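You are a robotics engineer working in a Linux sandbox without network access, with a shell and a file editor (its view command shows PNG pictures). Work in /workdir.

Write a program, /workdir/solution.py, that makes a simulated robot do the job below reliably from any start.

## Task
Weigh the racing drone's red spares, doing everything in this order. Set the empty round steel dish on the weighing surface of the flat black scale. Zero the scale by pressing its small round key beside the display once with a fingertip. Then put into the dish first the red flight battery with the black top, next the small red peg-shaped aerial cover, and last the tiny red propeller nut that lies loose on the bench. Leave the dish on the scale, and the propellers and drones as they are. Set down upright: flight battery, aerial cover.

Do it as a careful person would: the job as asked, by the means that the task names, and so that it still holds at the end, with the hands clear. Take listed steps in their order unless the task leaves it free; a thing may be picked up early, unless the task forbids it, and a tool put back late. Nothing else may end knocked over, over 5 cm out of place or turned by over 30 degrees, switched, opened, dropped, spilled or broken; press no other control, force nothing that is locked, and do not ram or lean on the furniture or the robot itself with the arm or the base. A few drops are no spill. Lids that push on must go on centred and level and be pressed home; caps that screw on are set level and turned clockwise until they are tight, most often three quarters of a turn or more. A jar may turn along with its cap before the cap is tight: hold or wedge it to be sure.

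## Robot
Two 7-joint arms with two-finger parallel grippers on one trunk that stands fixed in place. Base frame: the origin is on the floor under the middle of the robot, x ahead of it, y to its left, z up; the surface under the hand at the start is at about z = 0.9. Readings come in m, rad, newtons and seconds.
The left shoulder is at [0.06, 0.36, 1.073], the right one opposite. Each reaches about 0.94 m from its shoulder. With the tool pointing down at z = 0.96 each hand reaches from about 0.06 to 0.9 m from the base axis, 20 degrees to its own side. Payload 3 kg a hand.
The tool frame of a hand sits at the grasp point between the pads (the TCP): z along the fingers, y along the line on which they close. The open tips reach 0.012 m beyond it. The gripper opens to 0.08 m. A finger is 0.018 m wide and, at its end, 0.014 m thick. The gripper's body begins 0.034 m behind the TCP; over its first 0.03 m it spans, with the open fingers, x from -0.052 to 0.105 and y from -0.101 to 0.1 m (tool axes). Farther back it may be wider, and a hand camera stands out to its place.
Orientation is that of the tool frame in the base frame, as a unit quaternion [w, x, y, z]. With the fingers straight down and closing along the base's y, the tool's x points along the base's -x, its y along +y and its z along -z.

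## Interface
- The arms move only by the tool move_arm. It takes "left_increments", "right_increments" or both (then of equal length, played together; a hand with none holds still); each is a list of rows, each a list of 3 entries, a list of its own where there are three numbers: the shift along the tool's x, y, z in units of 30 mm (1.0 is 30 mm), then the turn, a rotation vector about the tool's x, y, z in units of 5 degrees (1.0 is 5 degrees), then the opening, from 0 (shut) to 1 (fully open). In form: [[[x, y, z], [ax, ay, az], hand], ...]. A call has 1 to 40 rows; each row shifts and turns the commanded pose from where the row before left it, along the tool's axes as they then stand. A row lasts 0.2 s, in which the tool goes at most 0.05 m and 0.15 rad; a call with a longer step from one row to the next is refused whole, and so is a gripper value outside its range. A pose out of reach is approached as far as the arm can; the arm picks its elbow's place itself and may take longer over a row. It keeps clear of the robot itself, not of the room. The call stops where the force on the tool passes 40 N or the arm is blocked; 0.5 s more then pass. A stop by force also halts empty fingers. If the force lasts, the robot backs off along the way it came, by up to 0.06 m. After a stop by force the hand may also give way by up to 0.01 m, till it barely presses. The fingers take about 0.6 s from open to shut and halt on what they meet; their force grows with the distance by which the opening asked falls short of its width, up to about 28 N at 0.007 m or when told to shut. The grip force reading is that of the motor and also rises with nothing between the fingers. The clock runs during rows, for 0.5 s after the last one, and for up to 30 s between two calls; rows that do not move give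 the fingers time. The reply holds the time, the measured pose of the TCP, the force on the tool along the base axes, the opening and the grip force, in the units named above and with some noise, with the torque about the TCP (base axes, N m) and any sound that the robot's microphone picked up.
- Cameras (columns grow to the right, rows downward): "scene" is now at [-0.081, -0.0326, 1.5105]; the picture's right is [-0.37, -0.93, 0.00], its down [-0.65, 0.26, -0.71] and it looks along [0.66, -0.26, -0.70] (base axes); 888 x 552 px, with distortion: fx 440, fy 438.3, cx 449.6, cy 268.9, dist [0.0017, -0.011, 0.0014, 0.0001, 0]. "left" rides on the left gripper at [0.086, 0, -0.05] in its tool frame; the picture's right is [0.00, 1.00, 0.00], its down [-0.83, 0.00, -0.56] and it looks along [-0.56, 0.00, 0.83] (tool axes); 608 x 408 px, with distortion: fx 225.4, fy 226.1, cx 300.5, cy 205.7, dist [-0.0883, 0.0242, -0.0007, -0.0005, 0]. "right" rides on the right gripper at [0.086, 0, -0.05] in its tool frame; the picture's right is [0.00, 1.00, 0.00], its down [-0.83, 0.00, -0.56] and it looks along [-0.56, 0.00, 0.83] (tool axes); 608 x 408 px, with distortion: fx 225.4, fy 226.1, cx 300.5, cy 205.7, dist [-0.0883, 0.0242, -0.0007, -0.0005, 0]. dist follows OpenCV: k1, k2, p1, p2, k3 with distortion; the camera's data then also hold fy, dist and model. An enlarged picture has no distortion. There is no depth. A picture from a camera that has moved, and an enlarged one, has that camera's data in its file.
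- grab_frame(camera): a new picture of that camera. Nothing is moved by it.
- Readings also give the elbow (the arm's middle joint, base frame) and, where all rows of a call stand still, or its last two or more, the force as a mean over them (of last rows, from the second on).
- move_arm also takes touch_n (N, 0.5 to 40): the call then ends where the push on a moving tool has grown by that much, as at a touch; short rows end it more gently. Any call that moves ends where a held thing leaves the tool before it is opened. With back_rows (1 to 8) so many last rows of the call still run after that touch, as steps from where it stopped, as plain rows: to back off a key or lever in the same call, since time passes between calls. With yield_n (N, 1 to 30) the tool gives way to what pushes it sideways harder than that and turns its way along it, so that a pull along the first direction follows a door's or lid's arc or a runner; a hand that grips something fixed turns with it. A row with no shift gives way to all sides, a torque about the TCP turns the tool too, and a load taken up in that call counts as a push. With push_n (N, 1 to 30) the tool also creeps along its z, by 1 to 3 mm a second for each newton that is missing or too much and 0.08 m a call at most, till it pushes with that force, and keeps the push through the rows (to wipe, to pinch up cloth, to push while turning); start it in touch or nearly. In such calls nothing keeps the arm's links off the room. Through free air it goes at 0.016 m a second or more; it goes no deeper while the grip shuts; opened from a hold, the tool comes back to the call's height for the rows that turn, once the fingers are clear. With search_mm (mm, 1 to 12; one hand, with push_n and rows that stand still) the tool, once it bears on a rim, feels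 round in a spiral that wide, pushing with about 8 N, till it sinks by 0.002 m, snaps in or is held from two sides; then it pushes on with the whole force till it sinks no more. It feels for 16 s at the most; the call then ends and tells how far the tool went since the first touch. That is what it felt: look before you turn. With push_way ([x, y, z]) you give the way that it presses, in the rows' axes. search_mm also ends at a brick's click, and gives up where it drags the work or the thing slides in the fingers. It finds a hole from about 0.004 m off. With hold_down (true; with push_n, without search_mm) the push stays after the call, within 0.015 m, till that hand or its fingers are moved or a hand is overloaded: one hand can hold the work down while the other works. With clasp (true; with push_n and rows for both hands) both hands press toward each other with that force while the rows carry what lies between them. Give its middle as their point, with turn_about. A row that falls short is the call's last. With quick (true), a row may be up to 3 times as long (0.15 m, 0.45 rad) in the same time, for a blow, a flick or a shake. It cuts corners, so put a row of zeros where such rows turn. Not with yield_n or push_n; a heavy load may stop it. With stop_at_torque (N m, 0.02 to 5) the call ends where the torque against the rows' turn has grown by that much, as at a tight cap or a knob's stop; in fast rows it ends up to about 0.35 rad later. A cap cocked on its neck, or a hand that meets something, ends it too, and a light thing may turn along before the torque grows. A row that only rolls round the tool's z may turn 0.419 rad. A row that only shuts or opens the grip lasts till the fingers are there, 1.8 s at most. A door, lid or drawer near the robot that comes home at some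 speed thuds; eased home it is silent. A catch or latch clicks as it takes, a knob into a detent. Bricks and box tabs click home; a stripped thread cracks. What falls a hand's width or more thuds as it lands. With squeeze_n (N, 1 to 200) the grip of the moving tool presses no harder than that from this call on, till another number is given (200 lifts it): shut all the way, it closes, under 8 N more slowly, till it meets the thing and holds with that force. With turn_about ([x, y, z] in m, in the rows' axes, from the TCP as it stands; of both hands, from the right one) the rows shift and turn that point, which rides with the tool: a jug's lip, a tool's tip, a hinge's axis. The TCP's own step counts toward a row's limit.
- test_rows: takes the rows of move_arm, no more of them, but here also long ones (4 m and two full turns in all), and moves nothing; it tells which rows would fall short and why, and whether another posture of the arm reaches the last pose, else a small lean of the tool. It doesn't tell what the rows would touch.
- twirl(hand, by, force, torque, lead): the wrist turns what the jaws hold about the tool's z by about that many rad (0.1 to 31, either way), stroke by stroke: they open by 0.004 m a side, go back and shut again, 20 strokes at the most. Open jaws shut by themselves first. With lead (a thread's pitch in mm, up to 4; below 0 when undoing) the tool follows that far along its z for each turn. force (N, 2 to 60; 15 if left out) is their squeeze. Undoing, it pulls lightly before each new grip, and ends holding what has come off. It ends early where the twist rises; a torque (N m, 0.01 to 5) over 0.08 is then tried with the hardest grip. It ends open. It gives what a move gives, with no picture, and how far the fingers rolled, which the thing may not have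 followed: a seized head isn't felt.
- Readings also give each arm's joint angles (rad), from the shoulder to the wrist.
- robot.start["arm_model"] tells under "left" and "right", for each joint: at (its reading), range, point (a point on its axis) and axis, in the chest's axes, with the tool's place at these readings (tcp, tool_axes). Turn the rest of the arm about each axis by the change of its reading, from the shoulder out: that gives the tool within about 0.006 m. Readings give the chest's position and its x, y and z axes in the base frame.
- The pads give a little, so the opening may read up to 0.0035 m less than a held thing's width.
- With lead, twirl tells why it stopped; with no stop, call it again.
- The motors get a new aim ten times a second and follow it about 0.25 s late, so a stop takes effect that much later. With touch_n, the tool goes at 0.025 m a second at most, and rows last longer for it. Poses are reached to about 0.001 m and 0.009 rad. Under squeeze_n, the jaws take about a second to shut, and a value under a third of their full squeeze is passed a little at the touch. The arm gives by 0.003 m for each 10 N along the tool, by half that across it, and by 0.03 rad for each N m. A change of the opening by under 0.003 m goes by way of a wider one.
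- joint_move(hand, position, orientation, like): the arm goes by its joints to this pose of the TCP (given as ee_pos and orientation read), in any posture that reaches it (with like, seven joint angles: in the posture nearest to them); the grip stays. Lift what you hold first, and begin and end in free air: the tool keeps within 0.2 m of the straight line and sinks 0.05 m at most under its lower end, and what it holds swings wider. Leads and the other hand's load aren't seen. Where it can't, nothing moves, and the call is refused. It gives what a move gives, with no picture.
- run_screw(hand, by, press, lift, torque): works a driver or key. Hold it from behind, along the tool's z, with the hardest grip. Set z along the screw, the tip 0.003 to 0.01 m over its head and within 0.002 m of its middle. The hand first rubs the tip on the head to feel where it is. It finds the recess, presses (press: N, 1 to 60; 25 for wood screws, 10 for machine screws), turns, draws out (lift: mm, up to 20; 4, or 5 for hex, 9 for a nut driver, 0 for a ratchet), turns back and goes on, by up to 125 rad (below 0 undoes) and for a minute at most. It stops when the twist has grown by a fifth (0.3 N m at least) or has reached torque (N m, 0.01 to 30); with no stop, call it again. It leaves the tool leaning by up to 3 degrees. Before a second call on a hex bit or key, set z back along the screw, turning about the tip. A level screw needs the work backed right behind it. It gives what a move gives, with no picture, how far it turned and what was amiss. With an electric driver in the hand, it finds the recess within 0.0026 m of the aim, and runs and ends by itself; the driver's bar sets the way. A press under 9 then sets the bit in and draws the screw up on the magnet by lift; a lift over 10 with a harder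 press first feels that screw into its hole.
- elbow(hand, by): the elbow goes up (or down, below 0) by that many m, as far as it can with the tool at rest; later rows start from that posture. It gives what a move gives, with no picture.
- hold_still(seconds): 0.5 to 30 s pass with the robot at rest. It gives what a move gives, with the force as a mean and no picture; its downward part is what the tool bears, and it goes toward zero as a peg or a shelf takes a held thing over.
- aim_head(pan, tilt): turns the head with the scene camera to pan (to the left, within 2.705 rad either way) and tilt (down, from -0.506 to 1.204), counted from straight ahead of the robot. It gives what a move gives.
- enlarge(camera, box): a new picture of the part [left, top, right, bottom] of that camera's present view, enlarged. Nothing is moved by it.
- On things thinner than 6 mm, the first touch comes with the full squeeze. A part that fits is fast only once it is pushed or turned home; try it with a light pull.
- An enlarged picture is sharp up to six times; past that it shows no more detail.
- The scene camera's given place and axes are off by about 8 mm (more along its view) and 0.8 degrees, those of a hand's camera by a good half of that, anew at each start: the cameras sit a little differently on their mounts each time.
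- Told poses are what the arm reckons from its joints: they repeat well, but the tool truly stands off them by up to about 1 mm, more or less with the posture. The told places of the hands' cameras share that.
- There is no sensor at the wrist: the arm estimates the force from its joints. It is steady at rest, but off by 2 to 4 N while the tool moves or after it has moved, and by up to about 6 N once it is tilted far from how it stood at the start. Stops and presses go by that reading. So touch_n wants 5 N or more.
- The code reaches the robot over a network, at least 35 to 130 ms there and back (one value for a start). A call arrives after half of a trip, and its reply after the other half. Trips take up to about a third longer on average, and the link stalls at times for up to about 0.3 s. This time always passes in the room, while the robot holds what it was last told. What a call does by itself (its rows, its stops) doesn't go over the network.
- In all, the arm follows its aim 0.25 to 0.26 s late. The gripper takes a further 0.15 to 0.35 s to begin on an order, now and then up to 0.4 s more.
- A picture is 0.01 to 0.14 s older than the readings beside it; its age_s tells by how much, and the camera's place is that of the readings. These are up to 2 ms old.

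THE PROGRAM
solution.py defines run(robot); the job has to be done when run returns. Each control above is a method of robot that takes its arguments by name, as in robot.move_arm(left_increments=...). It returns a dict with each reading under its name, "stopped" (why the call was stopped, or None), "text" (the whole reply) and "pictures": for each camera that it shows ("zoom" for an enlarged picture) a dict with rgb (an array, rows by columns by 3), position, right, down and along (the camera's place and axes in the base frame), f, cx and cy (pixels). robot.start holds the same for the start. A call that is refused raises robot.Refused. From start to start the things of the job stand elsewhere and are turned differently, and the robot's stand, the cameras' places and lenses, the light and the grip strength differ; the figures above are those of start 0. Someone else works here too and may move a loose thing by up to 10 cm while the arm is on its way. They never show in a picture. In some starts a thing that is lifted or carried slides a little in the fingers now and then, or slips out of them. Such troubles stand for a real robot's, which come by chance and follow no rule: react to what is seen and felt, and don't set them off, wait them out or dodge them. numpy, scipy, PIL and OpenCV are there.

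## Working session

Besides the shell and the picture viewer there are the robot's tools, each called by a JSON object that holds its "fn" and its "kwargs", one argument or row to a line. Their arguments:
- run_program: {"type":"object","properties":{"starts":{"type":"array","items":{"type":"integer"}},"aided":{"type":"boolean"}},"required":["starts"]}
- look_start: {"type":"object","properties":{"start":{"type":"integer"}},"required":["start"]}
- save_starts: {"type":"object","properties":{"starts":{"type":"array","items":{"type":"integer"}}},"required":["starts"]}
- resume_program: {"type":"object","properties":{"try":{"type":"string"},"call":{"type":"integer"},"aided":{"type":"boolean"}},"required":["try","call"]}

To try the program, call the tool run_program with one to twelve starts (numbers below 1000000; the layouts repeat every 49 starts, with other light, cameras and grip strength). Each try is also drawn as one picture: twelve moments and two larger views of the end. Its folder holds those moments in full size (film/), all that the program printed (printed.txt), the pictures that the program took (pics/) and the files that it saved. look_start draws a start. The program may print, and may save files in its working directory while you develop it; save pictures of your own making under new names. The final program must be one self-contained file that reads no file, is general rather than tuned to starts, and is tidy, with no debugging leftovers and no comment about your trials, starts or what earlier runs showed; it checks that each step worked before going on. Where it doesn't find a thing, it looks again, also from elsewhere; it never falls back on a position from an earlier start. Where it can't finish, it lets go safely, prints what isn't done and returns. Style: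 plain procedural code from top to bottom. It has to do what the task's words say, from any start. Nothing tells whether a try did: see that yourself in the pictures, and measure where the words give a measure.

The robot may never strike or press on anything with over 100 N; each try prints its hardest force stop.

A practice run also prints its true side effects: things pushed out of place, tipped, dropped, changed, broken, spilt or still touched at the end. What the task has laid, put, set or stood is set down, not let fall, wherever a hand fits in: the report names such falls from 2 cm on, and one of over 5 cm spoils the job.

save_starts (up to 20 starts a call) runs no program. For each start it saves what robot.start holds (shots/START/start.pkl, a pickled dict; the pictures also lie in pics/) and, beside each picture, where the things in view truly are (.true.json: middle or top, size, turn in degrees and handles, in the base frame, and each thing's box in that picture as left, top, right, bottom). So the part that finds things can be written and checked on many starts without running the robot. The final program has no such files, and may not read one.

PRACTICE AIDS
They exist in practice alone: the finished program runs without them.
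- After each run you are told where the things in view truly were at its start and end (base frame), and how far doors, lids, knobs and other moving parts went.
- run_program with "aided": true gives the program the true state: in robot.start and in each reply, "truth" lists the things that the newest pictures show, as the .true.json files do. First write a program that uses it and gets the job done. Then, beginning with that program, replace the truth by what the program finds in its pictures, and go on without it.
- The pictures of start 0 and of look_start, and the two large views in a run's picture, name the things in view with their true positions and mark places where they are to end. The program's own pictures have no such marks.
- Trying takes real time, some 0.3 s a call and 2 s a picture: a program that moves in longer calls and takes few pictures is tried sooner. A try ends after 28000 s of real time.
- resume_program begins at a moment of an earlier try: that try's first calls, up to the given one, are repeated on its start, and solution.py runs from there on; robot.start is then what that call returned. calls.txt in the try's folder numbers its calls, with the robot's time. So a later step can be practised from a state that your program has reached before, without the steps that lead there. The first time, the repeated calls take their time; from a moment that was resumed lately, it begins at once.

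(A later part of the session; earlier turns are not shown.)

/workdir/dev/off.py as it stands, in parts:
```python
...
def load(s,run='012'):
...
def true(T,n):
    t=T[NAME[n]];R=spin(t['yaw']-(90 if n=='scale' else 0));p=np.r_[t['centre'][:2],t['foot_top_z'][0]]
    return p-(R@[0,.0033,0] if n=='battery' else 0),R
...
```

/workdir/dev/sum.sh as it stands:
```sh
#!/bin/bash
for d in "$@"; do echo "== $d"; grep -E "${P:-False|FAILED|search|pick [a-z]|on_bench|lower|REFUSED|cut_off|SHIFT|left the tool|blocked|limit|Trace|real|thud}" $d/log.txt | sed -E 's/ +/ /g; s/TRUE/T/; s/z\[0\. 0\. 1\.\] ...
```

{"fn": "run_program", "kwargs": {
  "starts": [12,15,4,35],
  "aided": true
}}

```text
start 12: the program ran to its end; ended at 1000 s after 658 calls; force stops 3, the hardest at 54 N; side effects: quad m2 nut was pushed out of place; quad m2 nut was pushed out of place; quad was pushed out of place; picture: runs/020_start12/film.png
truly, at the start (base frame, m): steel parts dish middle [0.47, -0.22, 0.921], turned -90.0 degrees; kitchen scale pan top [0.432, 0.06, 0.918], turned 90.0 degrees; kitchen scale tare button middle [0.524, 0.109, 0.919], slid to -0.0 (shut 0.0, open 0.002); flight battery middle [0.598, -0.185, 0.939], turned -156.0 degrees; dish top [0.47, -0.22, 0.914], turned -90.0 degrees; aerial cover middle [0.927, 0.024, 0.914], turned -90.0 degrees; propeller nut middle [0.477, -0.076, 0.903], turned -90.0 degrees; propeller nut middle [0.389, -0.342, 0.993], turned -90.0 degrees; propeller nut middle [0.521, 0.202, 1.072], turned -90.0 degrees; large anticlockwise propeller middle [0.372, -0.353, 0.986], turned -150.0 degrees; propeller nut middle [0.599, -0.325, 0.993], turned -90.0 degrees; large clockwise propeller middle [0.617, -0.333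, 0.986], turned -22.0 degrees; survey drone front right motor middle [0.389, -0.342, 0.976], turned to 0.0 degrees (shut 0.0, open 360.0); research drone rear right motor middle [0.521, 0.202, 1.054], turned to -0.0 degrees (shut 0.0, open 360.0); survey drone front left motor middle [0.599, -0.325, 0.976], turned to 0.0 degrees (shut 0.0, open 360.0); survey drone middle [0.511, -0.478, 1.004], turned -90.0 degrees
truly, at the end (base frame, m): steel parts dish middle [0.444, 0.059, 0.939], turned -76.0 degrees; kitchen scale pan top [0.432, 0.06, 0.918], turned 90.0 degrees; kitchen scale tare button middle [0.524, 0.109, 0.919], slid to -0.0 (shut 0.0, open 0.002); flight battery middle [0.419, 0.038, 0.971], turned -130.0 degrees; dish top [0.444, 0.059, 0.932], turned -76.0 degrees; aerial cover middle [0.477, 0.038, 0.946], turned 126.0 degrees; propeller nut middle [0.434, 0.091, 0.935], turned 106.0 degrees; propeller nut middle [0.493, 0.508, 1.072], turned -97.0 degrees; research drone front left motor middle [0.493, 0.508, 1.054], turned to -0.0 degrees (shut 0.0, open 360.0); propeller nut middle [0.338, 0.295, 1.072], turned -26.0 degrees; usb plug middle [0.404, 0.458, 1.019], turned -129.0 degrees; usb plug middle [0.38, 0.444, 1.017], turned -128.0 degrees; usb plug middle [0.365, 0.429, 1.016], turned -129.0 degrees; research drone front right motor middle [0.338, 0.295, 1.054], turned to 70.0 degrees (shut 0.0, open 360.0); usb cable middle [0.338, 0.409, 1.006]; usb cable middle [0.366, 0.469, 0.997]
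truly, parts that move: kitchen scale tare button slides from 0 (shut) to 2 (open) mm: -0 at the start, -0 to 1.5 on the way, -0 at the end; survey drone front right motor turns from 0 (shut) to 360 (open) degrees: 0 at the start, 0 to 0 on the way, 0 at the end; research drone rear right motor turns from 0 (shut) to 360 (open) degrees: -0 at the start, -0 to -0 on the way, -0 at the end; survey drone front left motor turns from 0 (shut) to 360 (open) degrees: 0 at the start, 0 to 0 on the way, 0 at the end; research drone front left motor turns from 0 (shut) to 360 (open) degrees: -0 at the start, -0 to -0 on the way, -0 at the end; research drone front right motor turns from 0 (shut) to 360 (open) degrees: -0 at the start, -0 to 70 on the way, 70 at the end; research drone rear left motor turns from 0 (shut) to 360 (open) degrees: -0 at the start, -0 to -0 on the way, -0 at the end; second research drone front right motor turns from 0 (shut) to 360 (open) degrees: -0 at the start, -107.7 to 4.5 on the way, -107.7 at the end
Not done: the dish is not seen in its place.

start 15: the program ran to its end; ended at 434 s after 277 calls; force stops 2, the hardest at 40 N; side effects: none; picture: runs/020_start15/film.png
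truly, at the start (base frame, m): steel parts dish middle [0.47, -0.22, 0.921], turned -90.0 degrees; kitchen scale pan top [0.432, 0.06, 0.918], turned 90.0 degrees; kitchen scale tare button middle [0.524, 0.109, 0.919], slid to -0.0 (shut 0.0, open 0.002); flight battery middle [0.616, -0.175, 0.939], turned -89.0 degrees; dish top [0.47, -0.22, 0.914], turned -90.0 degrees; aerial cover middle [0.927, 0.024, 0.914], turned -90.0 degrees; propeller nut middle [0.477, -0.076, 0.903], turned -90.0 degrees; propeller nut middle [0.521, 0.202, 1.072], turned -90.0 degrees; research drone rear right motor middle [0.521, 0.202, 1.054], turned to -0.0 degrees (shut 0.0, open 360.0); propeller nut middle [0.599, -0.325, 0.993], turned -90.0 degrees; large clockwise propeller middle [0.617, -0.333, 0.986], turned -22.0 degrees; survey drone front left motor middle [0.599, -0.325, 0.976], turned to 0.0 degrees (shut 0.0, open 360.0); propeller nut middle [0.389, -0.342, 0.993], turned -90.0 degrees; propeller nut middle [0.755, 0.302, 1.07], turned -90.0 degrees; large anticlockwise propeller middle [0.372, -0.353, 0.986], turned -150.0 degrees; second research drone front right motor middle [0.755, 0.302, 1.052], turned to -0.0 degrees (shut 0.0, open 360.0)
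truly, at the end (base frame, m): steel parts dish middle [0.435, 0.06, 0.939], turned -67.0 degrees; kitchen scale pan top [0.432, 0.06, 0.918], turned 90.0 degrees; flight battery middle [0.413, 0.043, 0.971], turned -65.0 degrees; dish top [0.435, 0.06, 0.932], turned -67.0 degrees; aerial cover middle [0.443, 0.097, 0.946], turned -165.0 degrees; propeller nut middle [0.475, 0.063, 0.935], turned -78.0 degrees; propeller nut middle [0.481, 0.512, 1.072], turned -90.0 degrees; research drone front left motor middle [0.481, 0.512, 1.054], turned to -0.0 degrees (shut 0.0, open 360.0); usb plug middle [0.398, 0.453, 1.019], turned -122.0 degrees; propeller nut middle [0.349, 0.284, 1.072], turned -77.0 degrees; usb plug middle [0.375, 0.437, 1.017], turned -122.0 degrees; usb plug middle [0.362, 0.42, 1.016], turned -122.0 degrees; research drone front right motor middle [0.349, 0.284, 1.054], turned to 13.0 degrees (shut 0.0, open 360.0); usb cable middle [0.337, 0.396, 1.006]; usb cable middle [0.359, 0.46, 0.997]; research drone middle [0.498, 0.357, 1.032], turned -90.0 degrees
truly, parts that move: kitchen scale tare button slides from 0 (shut) to 2 (open) mm: -0 at the start, -0 to 2 on the way, -0 at the end; research drone rear right motor turns from 0 (shut) to 360 (open) degrees: -0 at the start, -0 to -0 on the way, -0 at the end; survey drone front left motor turns from 0 (shut) to 360 (open) degrees: 0 at the start, 0 to 0 on the way, 0 at the end; second research drone front right motor turns from 0 (shut) to 360 (open) degrees: -0 at the start, -23 to -0 on the way, -23 at the end; survey drone front right motor turns from 0 (shut) to 360 (open) degrees: 0 at the start, 0 to 0 on the way, 0 at the end; research drone front left motor turns from 0 (shut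) to 360 (open) degrees: -0 at the start, -0 to -0 on the way, -0 at the end; research drone front right motor turns from 0 (shut) to 360 (open) degrees: -0 at the start, -0 to 13 on the way, 13 at the end; research drone rear left motor turns from 0 (shut) to 360 (open) degrees: -0 at the start, -0 to -0 on the way, -0 at the end

start 4: the program ran to its end; ended at 373 s after 228 calls; force stops 0; side effects: none; picture: runs/020_start4/film.png
truly, at the start (base frame, m): steel parts dish middle [0.37, -0.22, 0.921], turned -90.0 degrees; kitchen scale pan top [0.332, 0.06, 0.918], turned 90.0 degrees; kitchen scale tare button middle [0.424, 0.109, 0.919], slid to -0.0 (shut 0.0, open 0.002); flight battery middle [0.535, -0.259, 0.939], turned 69.0 degrees; dish top [0.37, -0.22, 0.914], turned -90.0 degrees; aerial cover middle [0.827, 0.024, 0.914], turned -90.0 degrees; propeller nut middle [0.377, -0.076, 0.903], turned -90.0 degrees; propeller nut middle [0.421, 0.199, 1.072], turned -90.0 degrees; propeller nut middle [0.499, -0.325, 0.993], turned -90.0 degrees; large clockwise propeller middle [0.517, -0.333, 0.986], turned -22.0 degrees; research drone rear right motor middle [0.421, 0.199, 1.054], turned to -0.0 degrees (shut 0.0, open 360.0); survey drone front left motor middle [0.499, -0.325, 0.976], turned to 0.0 degrees (shut 0.0, open 360.0); propeller nut middle [0.813, -0.208, 0.936], turned -90.0 degrees; sensor frame middle [0.715, -0.593, 0.953], turned -90.0 degrees; propeller nut middle [0.637, -0.159, 0.936], turned -90.0 degrees; far racing drone rear right motor middle [0.813, -0.208, 0.919], turned to -0.0 degrees (shut 0.0, open 360.0)
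truly, at the end (base frame, m): steel parts dish middle [0.336, 0.064, 0.939], turned -65.0 degrees; kitchen scale pan top [0.332, 0.06, 0.918], turned 90.0 degrees; kitchen scale tare button middle [0.424, 0.109, 0.919], slid to -0.0 (shut 0.0, open 0.002); flight battery middle [0.311, 0.037, 0.971], turned 114.0 degrees; dish top [0.336, 0.064, 0.932], turned -65.0 degrees; aerial cover middle [0.313, 0.092, 0.946], turned -149.0 degrees; propeller nut middle [0.371, 0.061, 0.935], turned -13.0 degrees; propeller nut middle [0.383, 0.51, 1.072], turned -90.0 degrees; research drone front left motor middle [0.383, 0.51, 1.054], turned to 0.0 degrees (shut 0.0, open 360.0); propeller nut middle [0.546, 0.419, 1.072], turned -90.0 degrees; research drone rear left motor middle [0.546, 0.419, 1.054], turned to 0.0 degrees (shut 0.0, open 360.0); usb plug middle [0.3, 0.451, 1.019], turned -122.0 degrees; research drone middle [0.4, 0.355, 1.032], turned -90.0 degrees; usb cable middle [0.318, 0.472, 1.004]; usb plug middle [0.277, 0.435, 1.017], turned -122.0 degrees; propeller nut middle [0.251, 0.282, 1.072], turned -90.0 degrees
truly, parts that move: kitchen scale tare button slides from 0 (shut) to 2 (open) mm: -0 at the start, -0 to 1.9 on the way, -0 at the end; research drone rear right motor turns from 0 (shut) to 360 (open) degrees: -0 at the start, -0 to -0 on the way, -0 at the end; survey drone front left motor turns from 0 (shut) to 360 (open) degrees: 0 at the start, -5.3 to 23.4 on the way, -5.3 at the end; far racing drone rear right motor turns from 0 (shut) to 360 (open) degrees: -0 at the start, -0 to -0 on the way, -0 at the end; research drone front left motor turns from 0 (shut) to 360 (open) degrees: 0 at the start, 0 to 0 on the way, 0 at the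 end; research drone rear left motor turns from 0 (shut) to 360 (open) degrees: 0 at the start, 0 to 0 on the way, 0 at the end; research drone front right motor turns from 0 (shut) to 360 (open) degrees: 0 at the start, 0 to 0 on the way, 0 at the end; second research drone front right motor turns from 0 (shut) to 360 (open) degrees: -0 at the start, -0 to -0 on the way, -0 at the end
The battery slipped from the fingers.

start 35: the program ran to its end; ended at 360 s after 235 calls; force stops 0; side effects: red nut was dropped, not set down; propeller nut was let fall 10 cm into its place; picture: runs/020_start35/film.png
truly, at the start (base frame, m): steel parts dish middle [0.47, -0.27, 0.921], turned -90.0 degrees; kitchen scale pan top [0.432, 0.01, 0.918], turned 90.0 degrees; kitchen scale tare button middle [0.524, 0.059, 0.919], slid to -0.0 (shut 0.0, open 0.002); flight battery middle [0.665, -0.256, 0.939], turned 167.0 degrees; dish top [0.47, -0.27, 0.914], turned -90.0 degrees; aerial cover middle [0.927, -0.026, 0.914], turned -90.0 degrees; propeller nut middle [0.477, -0.126, 0.903], turned -90.0 degrees; propeller nut middle [0.521, 0.152, 1.072], turned -90.0 degrees; research drone rear right motor middle [0.521, 0.152, 1.054], turned to -0.0 degrees (shut 0.0, open 360.0); propeller nut middle [0.599, -0.375, 0.993], turned -90.0 degrees; large clockwise propeller middle [0.617, -0.383, 0.986], turned -22.0 degrees; propeller nut middle [0.755, 0.252, 1.07], turned -90.0 degrees; survey drone front left motor middle [0.599, -0.375, 0.976], turned to 0.0 degrees (shut 0.0, open 360.0); second research drone front right motor middle [0.755, 0.252, 1.052], turned to -0.0 degrees (shut 0.0, open 360.0); propeller nut middle [0.389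, -0.392, 0.993], turned -90.0 degrees; large anticlockwise propeller middle [0.372, -0.403, 0.986], turned -150.0 degrees
truly, at the end (base frame, m): steel parts dish middle [0.433, 0.009, 0.939], turned -60.0 degrees; kitchen scale pan top [0.432, 0.01, 0.918], turned 90.0 degrees; kitchen scale tare button middle [0.524, 0.059, 0.919], slid to -0.0 (shut 0.0, open 0.002); flight battery middle [0.412, -0.013, 0.971], turned -151.0 degrees; dish top [0.433, 0.009, 0.932], turned -60.0 degrees; aerial cover middle [0.464, -0.011, 0.946], turned 29.0 degrees; propeller nut middle [0.447, 0.034, 0.935], turned 146.0 degrees; propeller nut middle [0.48, 0.462, 1.072], turned -90.0 degrees; research drone front left motor middle [0.48, 0.462, 1.054], turned to -0.0 degrees (shut 0.0, open 360.0); usb plug middle [0.398, 0.402, 1.019], turned -122.0 degrees; usb plug middle [0.375, 0.386, 1.017], turned -122.0 degrees; usb plug middle [0.362, 0.369, 1.016], turned -122.0 degrees; usb cable middle [0.359, 0.409, 0.997]; propeller nut middle [0.389, -0.392, 0.993], turned -90.0 degrees; propeller nut middle [0.35, 0.233, 1.072], turned -90.0 degrees; large anticlockwise propeller middle [0.372, -0.403, 0.986], turned -150.0 degrees
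truly, parts that move: kitchen scale tare button slides from 0 (shut) to 2 (open) mm: -0 at the start, -0 to 1.4 on the way, -0 at the end; research drone rear right motor turns from 0 (shut) to 360 (open) degrees: -0 at the start, -0 to -0 on the way, -0 at the end; survey drone front left motor turns from 0 (shut) to 360 (open) degrees: 0 at the start, 0 to 0 on the way, 0 at the end; second research drone front right motor turns from 0 (shut) to 360 (open) degrees: -0 at the start, -0 to -0 on the way, -0 at the end; research drone front left motor turns from 0 (shut) to 360 (open) degrees: -0 at the start, -0 to -0 on the way, -0 at the end; survey drone front right motor turns from 0 (shut) to 360 (open) degrees: 0 at the start, 0 to 0 on the way, 0 at the end; research drone front right motor turns from 0 (shut) to 360 (open) degrees: -0 at the start, -0 to -0 on the way, -0 at the end; research drone rear left motor turns from 0 (shut) to 360 (open) degrees: -0 at the start, -0 to -0 on the way, -0 at the end
The nut slipped from the fingers.
The nut slipped from the fingers.
Not done: the dish is not seen in its place.
Not done: the battery is not seen in its place.
```

```bash
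cd /workdir && dev/sum.sh runs/020_start35 runs/020_start15; grep -A70 -m1 "cut_off" runs/020_start15/log.txt | sed -E 's/ +/ /g; s/\(the readings.*//' | cut -c1-190 | grep -v snap | head -64
```

```text
== runs/020_start35
 89 cut_off -> False [-0.12 -0.14]
 89 pick dish r [0.4351, -0.212, 0.93] y-147 l0 b17 s0 [185 262 259 134 120 101 34 10]
 139 lower [188 267 267 179 114 108 50 10]
 172 pick battery r [0.669, -0.2526, 0.955] y80 l0 b0 s0 [185 240 203 131 119 86 30 43]
 172 SHIFT propeller nut [0.477, -0.126, 0.903] [0.913, -0.258, 0.936] 0
 176 SHIFT propeller nut [0.913, -0.258, 0.936] [0.477, -0.126, 0.903] 0
 176 SHIFT propeller nut [0.477, -0.126, 0.903] [0.913, -0.258, 0.936] 0
 177 SHIFT propeller nut [0.913, -0.258, 0.936] [0.477, -0.126, 0.903] 0
 177 SHIFT propeller nut [0.477, -0.126, 0.903] [0.913, -0.258, 0.936] 0
 177 SHIFT propeller nut [0.913, -0.258, 0.936] [0.477, -0.126, 0.903] 0
 177 SHIFT propeller nut [0.477, -0.126, 0.903] [0.913, -0.258, 0.936] 0
 180 SHIFT propeller nut [0.913, -0.258, 0.936] [0.477, -0.126, 0.903] 0
 180 SHIFT propeller nut [0.477, -0.126, 0.903] [0.913, -0.258, 0.936] 0
 181 SHIFT propeller nut [0.913, -0.258, 0.936] [0.477, -0.126, 0.903] 0
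 181 SHIFT propeller nut [0.477, -0.126, 0.903] [0.913, -0.258, 0.936] 0
 181 SHIFT propeller nut [0.913, -0.258, 0.936] [0.477, -0.126, 0.903] 0
 181 SHIFT propeller nut [0.477, -0.126, 0.903] [0.913, -0.258, 0.936] 0
 183 SHIFT propeller nut [0.913, -0.258, 0.936] [0.477, -0.126, 0.903] 0
 183 SHIFT propeller nut [0.477, -0.126, 0.903] [0.913, -0.258, 0.936] 0
 185 SHIFT propeller nut [0.913, -0.258, 0.936] [0.477, -0.126, 0.903] 0
 185 SHIFT propeller nut [0.477, -0.126, 0.903] [0.913, -0.258, 0.936] 0
 186 SHIFT propeller nut [0.913, -0.258, 0.936] [0.477, -0.126, 0.903] 0
 193 lower [186 264 262 222 166 108 59 16]
 203 pick cover r [0.9248, -0.0262, 0.9259] y-162 l48 b4 s8 [128 58 17 22 37 34 9 6]
 241 lower [187 268 224 196 88 48 9 1]
 251 pick nut r [0.4794, -0.1259, 0.9141] y-79 l8 b0 s0 [187 266 240 161 99 57 14 6]
 272 #192 m r [0.4727, -0.0792, 1.0429] y-27 l3 b3 s0 sw0 q4 2.29 gap 0.0 F [0.2, 0.8, -0.6] stopped in row 17 (right hand): the held thing left the tool
 272 travel -> FAILED r [0.4288, 0.0483, 0.9715] y116 l8 b0 s0
 272 put -> False
 272 search nut
 292 pick nut r [0.4587, -0.1148, 0.9141] y-96 l8 b-0 s0 [187 265 249 110 95 50 10 6]
 318 #214 m r [0.4394, 0.0119, 1.0436] y66 l4 b-3 s0 sw-0 q4 2.13 gap 0.0 F [0.5, 0.9, -1.0] stopped in row 34 (right hand): the held thing left the tool
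 318 travel -> FAILED r [0.4286, 0.0487, 0.9724] y113 l8 b0 s0
 318 put -> False
 318 search nut
 360 real 403 cpu 45
== runs/020_start15
 90 cut_off -> True [-1.73 -1.88]
 90 pick cover l [0.9227, 0.0258, 0.926] y160 l53 b1 s86 [75 -1 -1 33 25 35 0 2]
 123 SHIFT propeller nut [0.477, -0.076, 0.903] [1.005, 0.303, 1.07] 0
 125 SHIFT propeller nut [1.005, 0.303, 1.07] [0.477, -0.076, 0.903] 0
 125 SHIFT propeller nut [0.477, -0.076, 0.903] [1.005, 0.303, 1.07] 0
 126 SHIFT propeller nut [1.005, 0.303, 1.07] [0.477, -0.076, 0.903] 0
 126 SHIFT propeller nut [0.477, -0.076, 0.903] [1.005, 0.303, 1.07] 0
 127 #98 j l [0.8517, 0.4406, 1.1645] y-110 l-7 b40 s28 sw32 q4 1.29 gap 0.0384 F [-1.1, 0.4, -0.3] stopped (left hand): the force on the tool passed its limit at 40 N 
 127 SHIFT propeller nut [1.005, 0.303, 1.07] [0.477, -0.076, 0.903] 0
 127 SHIFT propeller nut [0.477, -0.076, 0.903] [1.005, 0.303, 1.07] 0
 128 SHIFT propeller nut [1.005, 0.303, 1.07] [0.477, -0.076, 0.903] 0
 128 SHIFT propeller nut [0.477, -0.076, 0.903] [0.783, 0.27, 1.082] 12
 128 SHIFT propeller nut [0.783, 0.27, 1.082] [1.03, 0.278, 1.047] 12
 129 #100 j l [0.8912, 0.3857, 1.1788] y-136 l18 b40 s41 sw55 q4 1.18 gap 0.0409 F [-8.1, 0.5, 1.1] stopped (left hand): the force on the tool passed its limit at 40 N 
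 129 SHIFT propeller nut [1.03, 0.278, 1.047] [0.477, -0.076, 0.903] 0
 129 SHIFT propeller nut [0.477, -0.076, 0.903] [0.793, 0.26, 1.085] 12
 129 SHIFT propeller nut [0.793, 0.26, 1.085] [1.039, 0.286, 1.048] 12
 131 SHIFT propeller nut [1.039, 0.286, 1.048] [0.477, -0.076, 0.903] 0
 131 SHIFT propeller nut [0.477, -0.076, 0.903] [0.779, 0.257, 1.066] 3
 131 SHIFT propeller nut [0.779, 0.257, 1.066] [1.024, 0.305, 1.065] 3
 132 SHIFT propeller nut [1.024, 0.305, 1.065] [0.477, -0.076, 0.903] 0
 132 SHIFT propeller nut [0.477, -0.076, 0.903] [0.776, 0.265, 1.07] 0
 132 SHIFT propeller nut [0.776, 0.265, 1.07] [1.021, 0.313, 1.07] 0
 133 SHIFT propeller nut [1.021, 0.313, 1.07] [0.477, -0.076, 0.903] 0
 133 SHIFT propeller nut [0.477, -0.076, 0.903] [0.776, 0.265, 1.07] 0
 133 SHIFT propeller nut [0.776, 0.265, 1.07] [1.021, 0.313, 1.07] 0
 134 SHIFT propeller nut [1.021, 0.313, 1.07] [0.477, -0.076, 0.903] 0
 134 SHIFT propeller nut [0.477, -0.076, 0.903] [0.776, 0.265, 1.07] 0
 134 SHIFT propeller nut [0.776, 0.265, 1.07] [1.021, 0.313, 1.07] 0
 135 SHIFT propeller nut [1.021, 0.313, 1.07] [0.477, -0.076, 0.903] 0
 135 SHIFT propeller nut [0.477, -0.076, 0.903] [0.776, 0.265, 1.07] 0
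 135 SHIFT propeller nut [0.776, 0.265, 1.07] [1.021, 0.313, 1.07] 0
 135 SHIFT propeller nut [1.021, 0.313, 1.07] [0.951, -0.02, 0.936] 0
 137 SHIFT propeller nut [0.951, -0.02, 0.936] [0.477, -0.076, 0.903] 0
 137 SHIFT propeller nut [0.477, -0.076, 0.903] [0.951, -0.02, 0.936] 0
 138 SHIFT propeller nut [0.951, -0.02, 0.936] [0.477, -0.076, 0.903] 0
 138 SHIFT propeller nut [0.477, -0.076, 0.903] [0.951, -0.02, 0.936] 0
 139 SHIFT propeller nut [0.951, -0.02, 0.936] [0.477, -0.076, 0.903] 0
 139 SHIFT propeller nut [0.477, -0.076, 0.903] [0.951, -0.02, 0.936] 0
 140 SHIFT propeller nut [0.951, -0.02, 0.936] [0.477, -0.076, 0.903] 0
 140 SHIFT propeller nut [0.477, -0.076, 0.903] [0.951, -0.02, 0.936] 0
 140 SHIFT propeller nut [0.951, -0.02, 0.936] [0.477, -0.076, 0.903] 0
 140 SHIFT propeller nut [0.477, -0.076, 0.903] [0.951, -0.02, 0.936] 0
 143 SHIFT propeller nut [0.951, -0.02, 0.936] [0.477, -0.076, 0.903] 0
 143 SHIFT propeller nut [0.477, -0.076, 0.903] [0.951, -0.02, 0.936] 0
 144 SHIFT propeller nut [0.951, -0.02, 0.936] [0.477, -0.076, 0.903] 0
 144 SHIFT propeller nut [0.477, -0.076, 0.903] [0.951, -0.02, 0.936] 0
 144 SHIFT propeller nut [0.951, -0.02, 0.936] [0.477, -0.076, 0.903] 0
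 144 SHIFT propeller nut [0.477, -0.076, 0.903] [0.951, -0.02, 0.936] 0
 146 SHIFT propeller nut [0.951, -0.02, 0.936] [0.477, -0.076, 0.903] 0
 146 SHIFT propeller nut [0.477, -0.076, 0.903] [0.951, -0.02, 0.936] 0
 148 SHIFT propeller nut [0.951, -0.02, 0.936] [0.477, -0.076, 0.903] 0
 148 SHIFT propeller nut [0.477, -0.076, 0.903] [0.951, -0.02, 0.936] 0
 149 put on_bench
 149 SHIFT propeller nut [0.951, -0.02, 0.936] [0.477, -0.076, 0.903] 0
 149 SHIFT propeller nut [0.477, -0.076, 0.903] [0.951, -0.02, 0.936] 0
 151 SHIFT propeller nut [0.951, -0.02, 0.936] [0.477, -0.076, 0.903] 0
 151 SHIFT propeller nut [0.477, -0.076, 0.903] [0.951, -0.02, 0.936] 0
 152 SHIFT propeller nut [0.951, -0.02, 0.936] [0.477, -0.076, 0.903] 0
 152 SHIFT propeller nut [0.477, -0.076, 0.903] [0.951, -0.02, 0.936] 0
 154 SHIFT propeller nut [0.951, -0.02, 0.936] [0.477, -0.076, 0.903] 0
 154 SHIFT propeller nut [0.477, -0.076, 0.903] [0.951, -0.02, 0.936] 0
 154 SHIFT propeller nut [0.951, -0.02, 0.936] [0.776, 0.265, 1.07] 0
 155 SHIFT propeller nut [0.776, 0.265, 1.07] [0.477, -0.076, 0.903] 0
 155 SHIFT propeller nut [0.477, -0.076, 0.903] [0.951, -0.02, 0.936] 0
 155 SHIFT propeller nut [0.951, -0.02, 0.936] [0.776, 0.265, 1.07] 0
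 156 SHIFT propeller nut [0.776, 0.265, 1.07] [0.477, -0.076, 0.903] 0
 156 SHIFT propeller nut [0.477, -0.076, 0.903] [0.776, 0.265, 1.07] 0
 156 SHIFT propeller nut [0.776, 0.265, 1.07] [0.951, -0.02, 0.936] 0
 157 SHIFT propeller nut [0.951, -0.02, 0.936] [0.477, -0.076, 0.903] 0
 157 SHIFT propeller nut [0.477, -0.076, 0.903] [0.776, 0.265, 1.07] 0
 157 SHIFT propeller nut [0.776, 0.265, 1.07] [0.951, -0.02, 0.936] 0
 158 SHIFT propeller nut [0.951, -0.02, 0.936] [0.477, -0.076, 0.903] 0
 158 SHIFT propeller nut [0.477, -0.076, 0.903] [0.776, 0.265, 1.07] 0
 158 SHIFT propeller nut [0.776, 0.265, 1.07] [0.951, -0.02, 0.936] 0
 160 SHIFT propeller nut [0.951, -0.02, 0.936] [0.477, -0.076, 0.903] 0
 160 SHIFT propeller nut [0.477, -0.076, 0.903] [0.776, 0.265, 1.07] 0
 160 SHIFT propeller nut [0.776, 0.265, 1.07] [0.951, -0.02, 0.936] 0
 161 SHIFT propeller nut [0.951, -0.02, 0.936] [0.477, -0.076, 0.903] 0
 161 SHIFT propeller nut [0.477, -0.076, 0.903] [0.776, 0.265, 1.07] 0
 161 SHIFT propeller nut [0.776, 0.265, 1.07] [0.951, -0.02, 0.936] 0
 162 SHIFT propeller nut [0.951, -0.02, 0.936] [0.477, -0.076, 0.903] 0
 162 SHIFT propeller nut [0.477, -0.076, 0.903] [0.951, -0.02, 0.936] 0
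 162 SHIFT propeller nut [0.951, -0.02, 0.936] [0.776, 0.265, 1.07] 0
 163 SHIFT propeller nut [0.776, 0.265, 1.07] [0.477, -0.076, 0.903] 0
 163 SHIFT propeller nut [0.477, -0.076, 0.903] [0.951, -0.02, 0.936] 0
 164 SHIFT propeller nut [0.951, -0.02, 0.936] [0.477, -0.076, 0.903] 0
 164 SHIFT propeller nut [0.477, -0.076, 0.903] [0.951, -0.02, 0.936] 0
 166 SHIFT propeller nut [0.951, -0.02, 0.936] [0.477, -0.076, 0.903] 0
 166 SHIFT propeller nut [0.477, -0.076, 0.903] [0.951, -0.02, 0.936] 0
 167 SHIFT propeller nut [0.951, -0.02, 0.936] [0.477, -0.076, 0.903] 0
 167 SHIFT propeller nut [0.477, -0.076, 0.903] [0.951, -0.02, 0.936] 0
 168 SHIFT propeller nut [0.951, -0.02, 0.936] [0.477, -0.076, 0.903] 0
 168 SHIFT propeller nut [0.477, -0.076, 0.903] [0.951, -0.02, 0.936] 0
 169 SHIFT propeller nut [0.951, -0.02, 0.936] [0.477, -0.076, 0.903] 0
 175 lower [149 150 128 101 77 47 15 13]
 186 pick dish r [0.4383, -0.1579, 0.93] y-152 l0 b17 s0 [179 261 251 139 128 100 34 10]
 216 lower [180 266 261 176 93 85 50 10]
 231 search scale
 245 accept -> scale False 0.45 [0.453 0.06 0.909]  yaw 1 T [0.45, 0.06, 0.909] yaw 90.0 tilt 0 foot 0.9
 292 pick battery r [0.6136, -0.1737, 0.955] y180 l-18 b0 s0 [176 234 203 163 136 93 14 25]
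 312 lower [180 264 243 199 126 103 41 23]
 324 accept -> battery False 0.34 [0.434 0.009 0.951] z[0.2 1. 0. ] yaw 77 T [0.413, 0.043, 0.971] yaw -65.0 tilt 0 foot 0.932
 324 search battery
 339 pick cover r [0.6921, -0.0798, 0.92] y94 l20 b0 s0 [171 228 205 102 138 78 14 6]
 363 lower [178 273 246 110 48 34 13 6]
 374 pick nut r [0.4779, -0.0751, 0.9141] y-33 l8 b0 s0 [180 262 230 172 97 55 12 6]
 398 lower [179 267 239 163 108 48 8 2]
 434 real 473 cpu 50
 90 cut_off -> True [-1.73 -1.88]
 90 plan_transfer -> cover -1.71 of -1.71
 90 pick cover l [0.9227, 0.0258, 0.926] y160 l53 b1 s86 [75 -1 -1 33 25 35 0 2]
 90 route -> None level 1.329 corners 2 [100 27 50 28 94 114 47 82]
 120 #92 m l [0.419, 0.4491, 1.3286] y-50 l-0 b-0 s0 sw-1 q4 1.91 gap 0.0384 F [-1.7, -0.4, 0.0] 
 121 #93 j l [0.5127, 0.4533, 1.3068] y-65 l-15 b-2 s0 sw-4 q4 1.79 gap 0.0384 F [0.2, -1.5, 0.8] 
 122 #94 j l [0.605, 0.4606, 1.2771] y-75 l-26 b5 s-4 sw-1 q4 1.67 gap 0.0384 F [0.4, -1.5, 0.0] 
 123 #95 j l [0.6922, 0.4666, 1.2383] y-81 l-31 b15 s-2 sw6 q4 1.56 gap 0.0384 F [1.2, -1.3, 0.5] 
 123 SHIFT propeller nut [0.477, -0.076, 0.903] [1.005, 0.303, 1.07] 0
 125 #96 j l [0.7691, 0.4665, 1.2011] y-90 l-26 b28 s5 sw15 q4 1.44 gap 0.0384 F [-1.1, -0.6, 0.5] 
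 125 SHIFT propeller nut [1.005, 0.303, 1.07] [0.477, -0.076, 0.903] 0
 125 SHIFT propeller nut [0.477, -0.076, 0.903] [1.005, 0.303, 1.07] 0
 126 #97 j l [0.8358, 0.4493, 1.1712] y-104 l-12 b38 s15 sw28 q4 1.32 gap 0.0384 F [-1.5, 1.0, -0.2] 
 126 SHIFT propeller nut [1.005, 0.303, 1.07] [0.477, -0.076, 0.903] 0
 126 SHIFT propeller nut [0.477, -0.076, 0.903] [1.005, 0.303, 1.07] 0
 127 #98 j l [0.8517, 0.4406, 1.1645] y-110 l-7 b40 s28 sw32 q4 1.29 gap 0.0384 F [-1.1, 0.4, -0.3] stopped (left hand): the force on the tool passed its limit at 40 N 
 127 route -> None level 1.165 corners 2 [ 99 26 47 31 101 120 53 75]
 127 SHIFT propeller nut [1.005, 0.303, 1.07] [0.477, -0.076, 0.903] 0
 127 SHIFT propeller nut [0.477, -0.076, 0.903] [1.005, 0.303, 1.07] 0
 128 #99 m l [0.8515, 0.4407, 1.1645] y-110 l-7 b40 s41 sw32 q4 1.29 gap 0.0384 F [-1.4, 0.0, -0.6] 
 128 SHIFT propeller nut [1.005, 0.303, 1.07] [0.477, -0.076, 0.903] 0
 128 SHIFT propeller nut [0.477, -0.076, 0.903] [0.783, 0.27, 1.082] 12
 128 SHIFT propeller nut [0.783, 0.27, 1.082] [1.03, 0.278, 1.047] 12
 129 #100 j l [0.8912, 0.3857, 1.1788] y-136 l18 b40 s41 sw55 q4 1.18 gap 0.0409 F [-8.1, 0.5, 1.1] stopped (left hand): the force on the tool passed its limit at 40 N 
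 129 route -> None level 1.179 corners 3 [ 94 31 33 53 77 104 55 60]
 129 SHIFT propeller nut [1.03, 0.278, 1.047] [0.477, -0.076, 0.903] 0
 129 SHIFT propeller nut [0.477, -0.076, 0.903] [0.793, 0.26, 1.085] 12
 129 SHIFT propeller nut [0.793, 0.26, 1.085] [1.039, 0.286, 1.048] 12
 131 #101 m l [0.8914, 0.3855, 1.1787] y-136 l18 b40 s53 sw54 q4 1.18 gap 0.0386 F [-7.6, 1.3, 1.8] 
 131 SHIFT propeller nut [1.039, 0.286, 1.048] [0.477, -0.076, 0.903] 0
 131 SHIFT propeller nut [0.477, -0.076, 0.903] [0.779, 0.257, 1.066] 3
 131 SHIFT propeller nut [0.779, 0.257, 1.066] [1.024, 0.305, 1.065] 3
 132 #102 j l [0.8454, 0.3819, 1.1809] y-136 l19 b40 s53 sw55 q4 1.43 gap 0.0386 F [-2.0, 2.9, 2.1] 
 132 SHIFT propeller nut [1.024, 0.305, 1.065] [0.477, -0.076, 0.903] 0
 132 SHIFT propeller nut [0.477, -0.076, 0.903] [0.776, 0.265, 1.07] 0
 132 SHIFT propeller nut [0.776, 0.265, 1.07] [1.021, 0.313, 1.07] 0
 133 #103 j l [0.791, 0.3825, 1.1789] y-136 l18 b40 s54 sw52 q4 1.68 gap 0.0384 F [-0.2, 0.1, 0.3] 
 133 SHIFT propeller nut [1.021, 0.313, 1.07] [0.477, -0.076, 0.903] 0
 133 SHIFT propeller nut [0.477, -0.076, 0.903] [0.776, 0.265, 1.07] 0
 133 SHIFT propeller nut [0.776, 0.265, 1.07] [1.021, 0.313, 1.07] 0
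 134 #104 j l [0.8554, 0.3099, 1.2041] y-158 l40 b33 s53 sw65 q4 1.45 gap 0.0384 F [-2.6, 0.9, 0.6] 
 134 SHIFT propeller nut [1.021, 0.313, 1.07] [0.477, -0.076, 0.903] 0
 134 SHIFT propeller nut [0.477, -0.076, 0.903] [0.776, 0.265, 1.07] 0
 134 SHIFT propeller nut [0.776, 0.265, 1.07] [1.021, 0.313, 1.07] 0
 135 #105 j l [0.9021, 0.214, 1.184] y-175 l52 b21 s65 sw66 q4 1.22 gap 0.0384 F [-2.1, 0.1, 1.6] 
 135 SHIFT propeller nut [1.021, 0.313, 1.07] [0.477, -0.076, 0.903] 0
 135 SHIFT propeller nut [0.477, -0.076, 0.903] [0.776, 0.265, 1.07] 0
 135 SHIFT propeller nut [0.776, 0.265, 1.07] [1.021, 0.313, 1.07] 0
 135 SHIFT propeller nut [1.021, 0.313, 1.07] [0.951, -0.02, 0.936] 0
 137 #106 j l [0.9268, 0.114, 1.1161] y172 l57 b10 s74 sw88 q4 1.00 gap 0.0384 F [-3.1, 0.0, 0.2] 
 137 SHIFT propeller nut [0.951, -0.02, 0.936] [0.477, -0.076, 0.903] 0
 137 SHIFT propeller nut [0.477, -0.076, 0.903] [0.951, -0.02, 0.936] 0
 138 #107 j l [0.9226, 0.0266, 1.0089] y160 l58 b1 s82 sw91 q4 0.78 gap 0.0384 F [-2.1, -1.4, -0.1] 
 138 SHIFT propeller nut [0.951, -0.02, 0.936] [0.477, -0.076, 0.903] 0
 138 SHIFT propeller nut [0.477, -0.076, 0.903] [0.951, -0.02, 0.936] 0
 139 #108 m l [0.9234, 0.0252, 1.0089] y160 l58 b2 s86 sw91 q4 0.76 gap 0.0384 F [-1.6, -0.5, 0.7] 
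 139 travel -> ok
 139 SHIFT propeller nut [0.951, -0.02, 0.936] [0.477, -0.076, 0.903] 0
 139 SHIFT propeller nut [0.477, -0.076, 0.903] [0.951, -0.02, 0.936] 0
 140 SHIFT propeller nut [0.951, -0.02, 0.936] [0.477, -0.076, 0.903] 0
 140 SHIFT propeller nut [0.477, -0.076, 0.903] [0.951, -0.02, 0.936] 0
 140 accept -> cover True 0.85 [0.927 0.024 0.914] z[0. 0. 1.] yaw 0 TRUE [0.927, 0.024, 0.914] yaw -90.0 tilt 0 foot 0.9
 140 SHIFT propeller nut [0.951, -0.02, 0.936] [0.477, -0.076, 0.903] 0
 140 SHIFT propeller nut [0.477, -0.076, 0.903] [0.951, -0.02, 0.936] 0
```

```bash
cd /workdir && grep -A200 -m1 "pick nut" runs/020_start35/log.txt | grep -vE "snap|SHIFT|route|travel -> ok" | sed -E 's/ +/ /g; s/\(the readings.*//; s/s0 sw-?[0-9] q4 [0-9.]*//' | cut -c1-170 | head -60; python - <<'E'
import json
for t in json.load(open('shots/0/pics/000_scene.true.json')) if True else []:
    pass
d=json.load(open('shots/0/pics/000_scene.true.json'))
d=d if isinstance(d,list) else list(d.values())[0]
for t in d:
    if 'nut' in str(t):print(t)
E
```

```text
 251 pick nut r [0.4794, -0.1259, 0.9141] y-79 l8 b0 s0 [187 266 240 161 99 57 14 6]
 256 #181 m r [0.4789, -0.1259, 0.9848] y-79 l8 b0  gap 0.0256 F [-0.5, 1.4, -1.7] 
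 257 accept -> nut True 0.83 [ 0.48 -0.126 0.903] z[0. 0. 1.] yaw 0 TRUE [0.477, -0.126, 0.903] yaw -90.0 tilt 0 foot 0.9
 260 #184 m r [0.4801, -0.1268, 0.9333] y-79 l8 b0  gap 0.0256 F [0.9, -0.1, 0.7] 
 261 accept -> nut True 0.84 [ 0.48 -0.126 0.903] z[0. 0. 1.] yaw 0 TRUE [0.477, -0.126, 0.903] yaw -90.0 tilt 0 foot 0.9
 262 #187 m r [0.4798, -0.1256, 0.9145] y-79 l8 b-0  gap 0.0256 F [1.0, -0.7, 1.3] 
 264 #188 m r [0.4799, -0.1258, 0.9139] y-79 l8 b-0  gap 0.0256 F [-0.1, 0.2, 0.3] stopped in row 4 (right hand): the force on the tool changed by as much as was asked; t
 264 #189 m r [0.4799, -0.1259, 0.9144] y-79 l8 b0  gap 0.0256 F [-0.3, -0.4, -0.4] 
 266 #190 m r [0.4801, -0.1257, 0.9145] y-79 l8 b0  gap 0.009 F [-0.2, 0.4, -0.6] 
 268 #191 m r [0.4803, -0.1259, 0.9341] y-79 l8 b0  gap 0.009 F [0.4, 0.0, -1.8] 
 268 pick -> True
 268 put in_dish
 272 #192 m r [0.4727, -0.0792, 1.0429] y-27 l3 b3  gap 0.0 F [0.2, 0.8, -0.6] stopped in row 17 (right hand): the held thing left the tool; the commanded pose is now the
 272 travel -> FAILED r [0.4288, 0.0483, 0.9715] y116 l8 b0 s0
 272 put -> False
 272 search nut
 280 #193 m r [0.4036, -0.1133, 1.0192] y180 l15 b-0  gap 0.0 F [-0.4, 1.0, 0.1] 
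 285 #196 m r [0.4148, -0.0962, 1.0193] y120 l15 b0  gap 0.0 F [-1.4, -1.6, -0.8] 
 291 #199 m r [0.4937, -0.0784, 1.1197] y-0 l15 b-0  gap 0.0 F [0.8, -0.7, -1.1] 
 292 accept -> nut True 0.80 [ 0.459 -0.115 0.903] z[0. 0. 1.] yaw 0 TRUE [0.457, -0.115, 0.903] yaw 128.0 tilt 0 foot 0.9
 292 plan_transfer -> nut 0.50 of 0.87
 292 pick nut r [0.4587, -0.1148, 0.9141] y-96 l8 b-0 s0 [187 265 249 110 95 50 10 6]
 299 #203 m r [0.4585, -0.1153, 0.9844] y-97 l8 b0  gap 0.026 F [0.0, -0.4, -0.4] 
 300 accept -> nut True 0.84 [ 0.459 -0.116 0.903] z[0. 0. 1.] yaw 0 TRUE [0.457, -0.115, 0.903] yaw 128.0 tilt 0 foot 0.9
 302 #206 m r [0.4599, -0.1144, 0.9339] y-97 l8 b0  gap 0.026 F [-0.2, -0.6, 1.4] 
 304 accept -> nut True 0.83 [ 0.46 -0.116 0.903] z[0. 0. 1.] yaw 0 TRUE [0.457, -0.115, 0.903] yaw 128.0 tilt 0 foot 0.9
 305 #209 m r [0.4584, -0.1162, 0.9142] y-97 l8 b-0  gap 0.026 F [0.3, 0.7, 0.8] 
 306 #210 m r [0.4588, -0.1157, 0.914] y-97 l8 b-0  gap 0.026 F [0.3, 0.4, 0.3] stopped in row 3 (right hand): the force on the tool changed by as much as was asked; the 
 307 #211 m r [0.4585, -0.1161, 0.9151] y-97 l8 b0  gap 0.026 F [0.7, 0.1, -0.8] 
 309 #212 m r [0.4587, -0.1159, 0.9154] y-97 l8 b0  gap 0.0083 F [-0.5, 0.5, 1.7] 
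 310 #213 m r [0.4589, -0.1162, 0.9346] y-97 l8 b0  gap 0.0083 F [-0.5, 0.0, -1.6] 
 310 pick -> True
 310 put in_dish
 318 #214 m r [0.4394, 0.0119, 1.0436] y66 l4 b-3  gap 0.0 F [0.5, 0.9, -1.0] stopped in row 34 (right hand): the held thing left the tool; the commanded pose is now the 
 318 travel -> FAILED r [0.4286, 0.0487, 0.9724] y113 l8 b0 s0
 318 put -> False
 318 search nut
 323 #215 m r [0.4207, 0.0124, 1.101] y180 l15 b0  gap 0.0 F [0.8, -0.3, -2.1] 
 329 #218 m r [0.4433, 0.0322, 1.1021] y80 l15 b0  gap 0.0 F [-0.3, -1.0, -1.1] 
 334 #221 m r [0.4607, 0.0116, 1.1011] y0 l15 b0  gap 0.0 F [-0.4, 0.8, -0.2] 
 335 accept -> nut True 0.57 [0.449 0.036 0.935] z[0. 0. 1.] yaw 0 TRUE [0.447, 0.034, 0.935] yaw 146.0 tilt 180 foot 0.932
 342 #225 m r [0.4162, 0.0191, 1.0672] y160 l15 b0  gap 0.0 F [0.7, -0.1, -0.9] 
 347 #228 m r [0.4388, 0.0302, 1.067] y80 l15 b0  gap 0.0 F [0.4, -1.2, -0.7] 
 352 #231 m r [0.4555, 0.0111, 1.0681] y-0 l15 b-0  gap 0.0 F [-0.9, 0.5, 0.3] 
 353 accept -> dish True 0.50 [0.461 0.009 0.939] z[0. 0. 1.] yaw 0 TRUE [0.433, 0.009, 0.939] yaw -60.0 tilt 0 foot 0.918
 353 accept -> battery True 0.55 [ 0.413 -0.008 0.969] z[0. 0. 1.] yaw 27 TRUE [0.412, -0.013, 0.971] yaw -151.0 tilt 0 foot 0.932
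 353 accept -> cover True 0.67 [ 0.466 -0.011 0.947] z[0. 0. 1.] yaw 0 TRUE [0.464, -0.011, 0.946] yaw 29.0 tilt 0 foot 0.932
 353 accept -> nut True 0.56 [0.448 0.036 0.935] z[0. 0. 1.] yaw 0 TRUE [0.447, 0.034, 0.935] yaw 146.0 tilt 180 foot 0.932
 360 #234 m r [0.4189, -0.4507, 1.3279] y50 l-0 b-0 s0 sw-24 q4 1.91 gap 0.0 F [0.6, -0.6, -1.1] 
 360 END scale TRUE [0.45, 0.01, 0.909] yaw 90.0 tilt 0 foot 0.9
 360 END dish TRUE [0.433, 0.009, 0.939] yaw -60.0 tilt 0 foot 0.918
 360 END battery TRUE [0.412, -0.013, 0.971] yaw -151.0 tilt 0 foot 0.932
 360 END cover TRUE [0.464, -0.011, 0.946] yaw 29.0 tilt 0 foot 0.932
 360 END nut TRUE [0.447, 0.034, 0.935] yaw 146.0 tilt 180 foot 0.932
 360 real 403 cpu 45Traceback (most recent call last):
  File "<stdin>", line 6, in <module>
TypeError: 'float' object is not iterable
```

```bash
cd /workdir && for d in runs/01[3-5]_* runs/020_*; do [ -f $d/log.txt ] && awk -v d=$d '/pick nut/{f=1} f&&/#/{a=b;b=$0} f&&/pick ->/{print d, a, $NF; f=0} ' $d/log.txt; done | sed -E 's/ +/ /g; s/s0 sw.*gap//; s/F \[.*\]//; s/runs\///; s/#[0-9]* m//' | cut -c1-100; python - <<'E'
import json
d=json.load(open('shots/0/pics/000_scene.true.json'))
print(d.keys() if isinstance(d,dict) else 0)
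for k,v in d.items():
  if isinstance(v,list):
    for t in v:
      if 'nut' in str(t):print(t)
E
```

```text
013_start17 315  r [0.4259, -0.0759, 0.9151] y-27 l15 b0  0.0088  True
013_start5 408  r [0.3783, -0.0771, 0.9148] y-35 l15 b0  0.0089  True
014_start10 342  r [0.3772, -0.0744, 0.9157] y-87 l16 b-0  0.0085  True
014_start3 400  r [0.4795, -0.0276, 0.9198] y-87 l18 b-0  0.026  False
014_start3 440  r [0.4797, -0.0236, 0.9153] y-90 l18 b0  0.026  False
014_start35 284  r [0.4796, -0.126, 0.9147] y-91 l15 b0  0.0089  True
014_start5 299  r [0.3788, -0.0778, 0.919] y-89 l18 b0  0.0259  False
014_start5 338  r [0.3781, -0.0704, 0.9183] y-90 l19 b-0  0.0078  stopped in row 1 (right hand): the
014_start6 276  r [0.4325, -0.1604, 0.9152] y137 l15 b0  0.0085  True
015_start0 321  r [0.3773, -0.1248, 0.9136] y70 l0 b0  0.0095  True
015_start0 358  l [0.3811, -0.1516, 0.9146] y55 l6 b0  0.0085  True
015_start10 305  r [0.3781, -0.0746, 0.9145] y-30 l8 b0  0.009  True
015_start3 323  r [0.4787, -0.0266, 0.9145] y-29 l8 b-0  0.0088  True
015_start4 279  r [0.3757, -0.0759, 0.9127] y142 l0 b0  0.0095  True
015_start4 316  l [0.3826, -0.1034, 0.9147] y-87 l8 b0  0.0088  True
015_start4 359  l [0.3862, -0.0605, 0.9145] y-87 l6 b0  0.0083  True
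015_start4 397  r [0.3799, -0.1028, 0.9137] y-34 l0 b0  0.009  True
015_start4 432  r [0.3823, -0.1053, 0.9136] y150 l-0 b-0  0.0093  True
015_start4 460  r [0.3802, -0.105, 0.9136] y130 l0 b-0  0.0089  True
015_start4 488  r [0.3797, -0.1047, 0.9142] y117 l-0 b-0  0.009  True
015_start4 517  r [0.3779, -0.1043, 0.9131] y145 l-0 b-0  0.0106  True
015_start5 289  r [0.3794, -0.0765, 0.9144] y-33 l8 b0  0.0086  True
020_start12 954  r [0.4785, -0.0774, 0.9145] y-90 l7 b-0  0.009  True
020_start15 393  r [0.4789, -0.0757, 0.9142] y-33 l8 b0  0.0084  True
020_start35 266  r [0.4801, -0.1257, 0.9145] y-79 l8 b0  0.009  True
020_start35 309  r [0.4587, -0.1159, 0.9154] y-97 l8 b0  0.0083  True
020_start4 324  l [0.3779, -0.0739, 0.9133] y-86 l8 b0  0.0093  True
dict_keys(['time_s', 'things'])
{'name': 'propeller nut', 'centre': [0.377, -0.126, 0.903], 'size': [0.012, 0.01, 0.007], 'yaw': -90.0, 'tilt': 0, 'foot_top_z': [0.9, 0.907], 'box': [401, 325, 408, 332]}
{'name': 'propeller nut', 'centre': [0.421, 0.152, 1.072], 'size': [0.012, 0.01, 0.007], 'yaw': -90.0, 'tilt': 0, 'foot_top_z': [1.068, 1.075], 'box': [185, 282, 194, 290]}
{'name': 'propeller nut', 'centre': [0.499, -0.375, 0.993], 'size': [0.012, 0.01, 0.007], 'yaw': -90.0, 'tilt': 0, 'foot_top_z': [0.989, 0.996], 'box': [505, 211, 511, 217]}
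{'name': 'propeller nut', 'centre': [0.813, -0.258, 0.936], 'size': [0.012, 0.01, 0.007], 'yaw': -90.0, 'tilt': 0, 'foot_top_z': [0.932, 0.939]}
{'name': 'propeller nut', 'centre': [0.637, -0.209, 0.936], 'size': [0.012, 0.01, 0.007], 'yaw': -90.0, 'tilt': 0, 'foot_top_z': [0.932, 0.939]}
```

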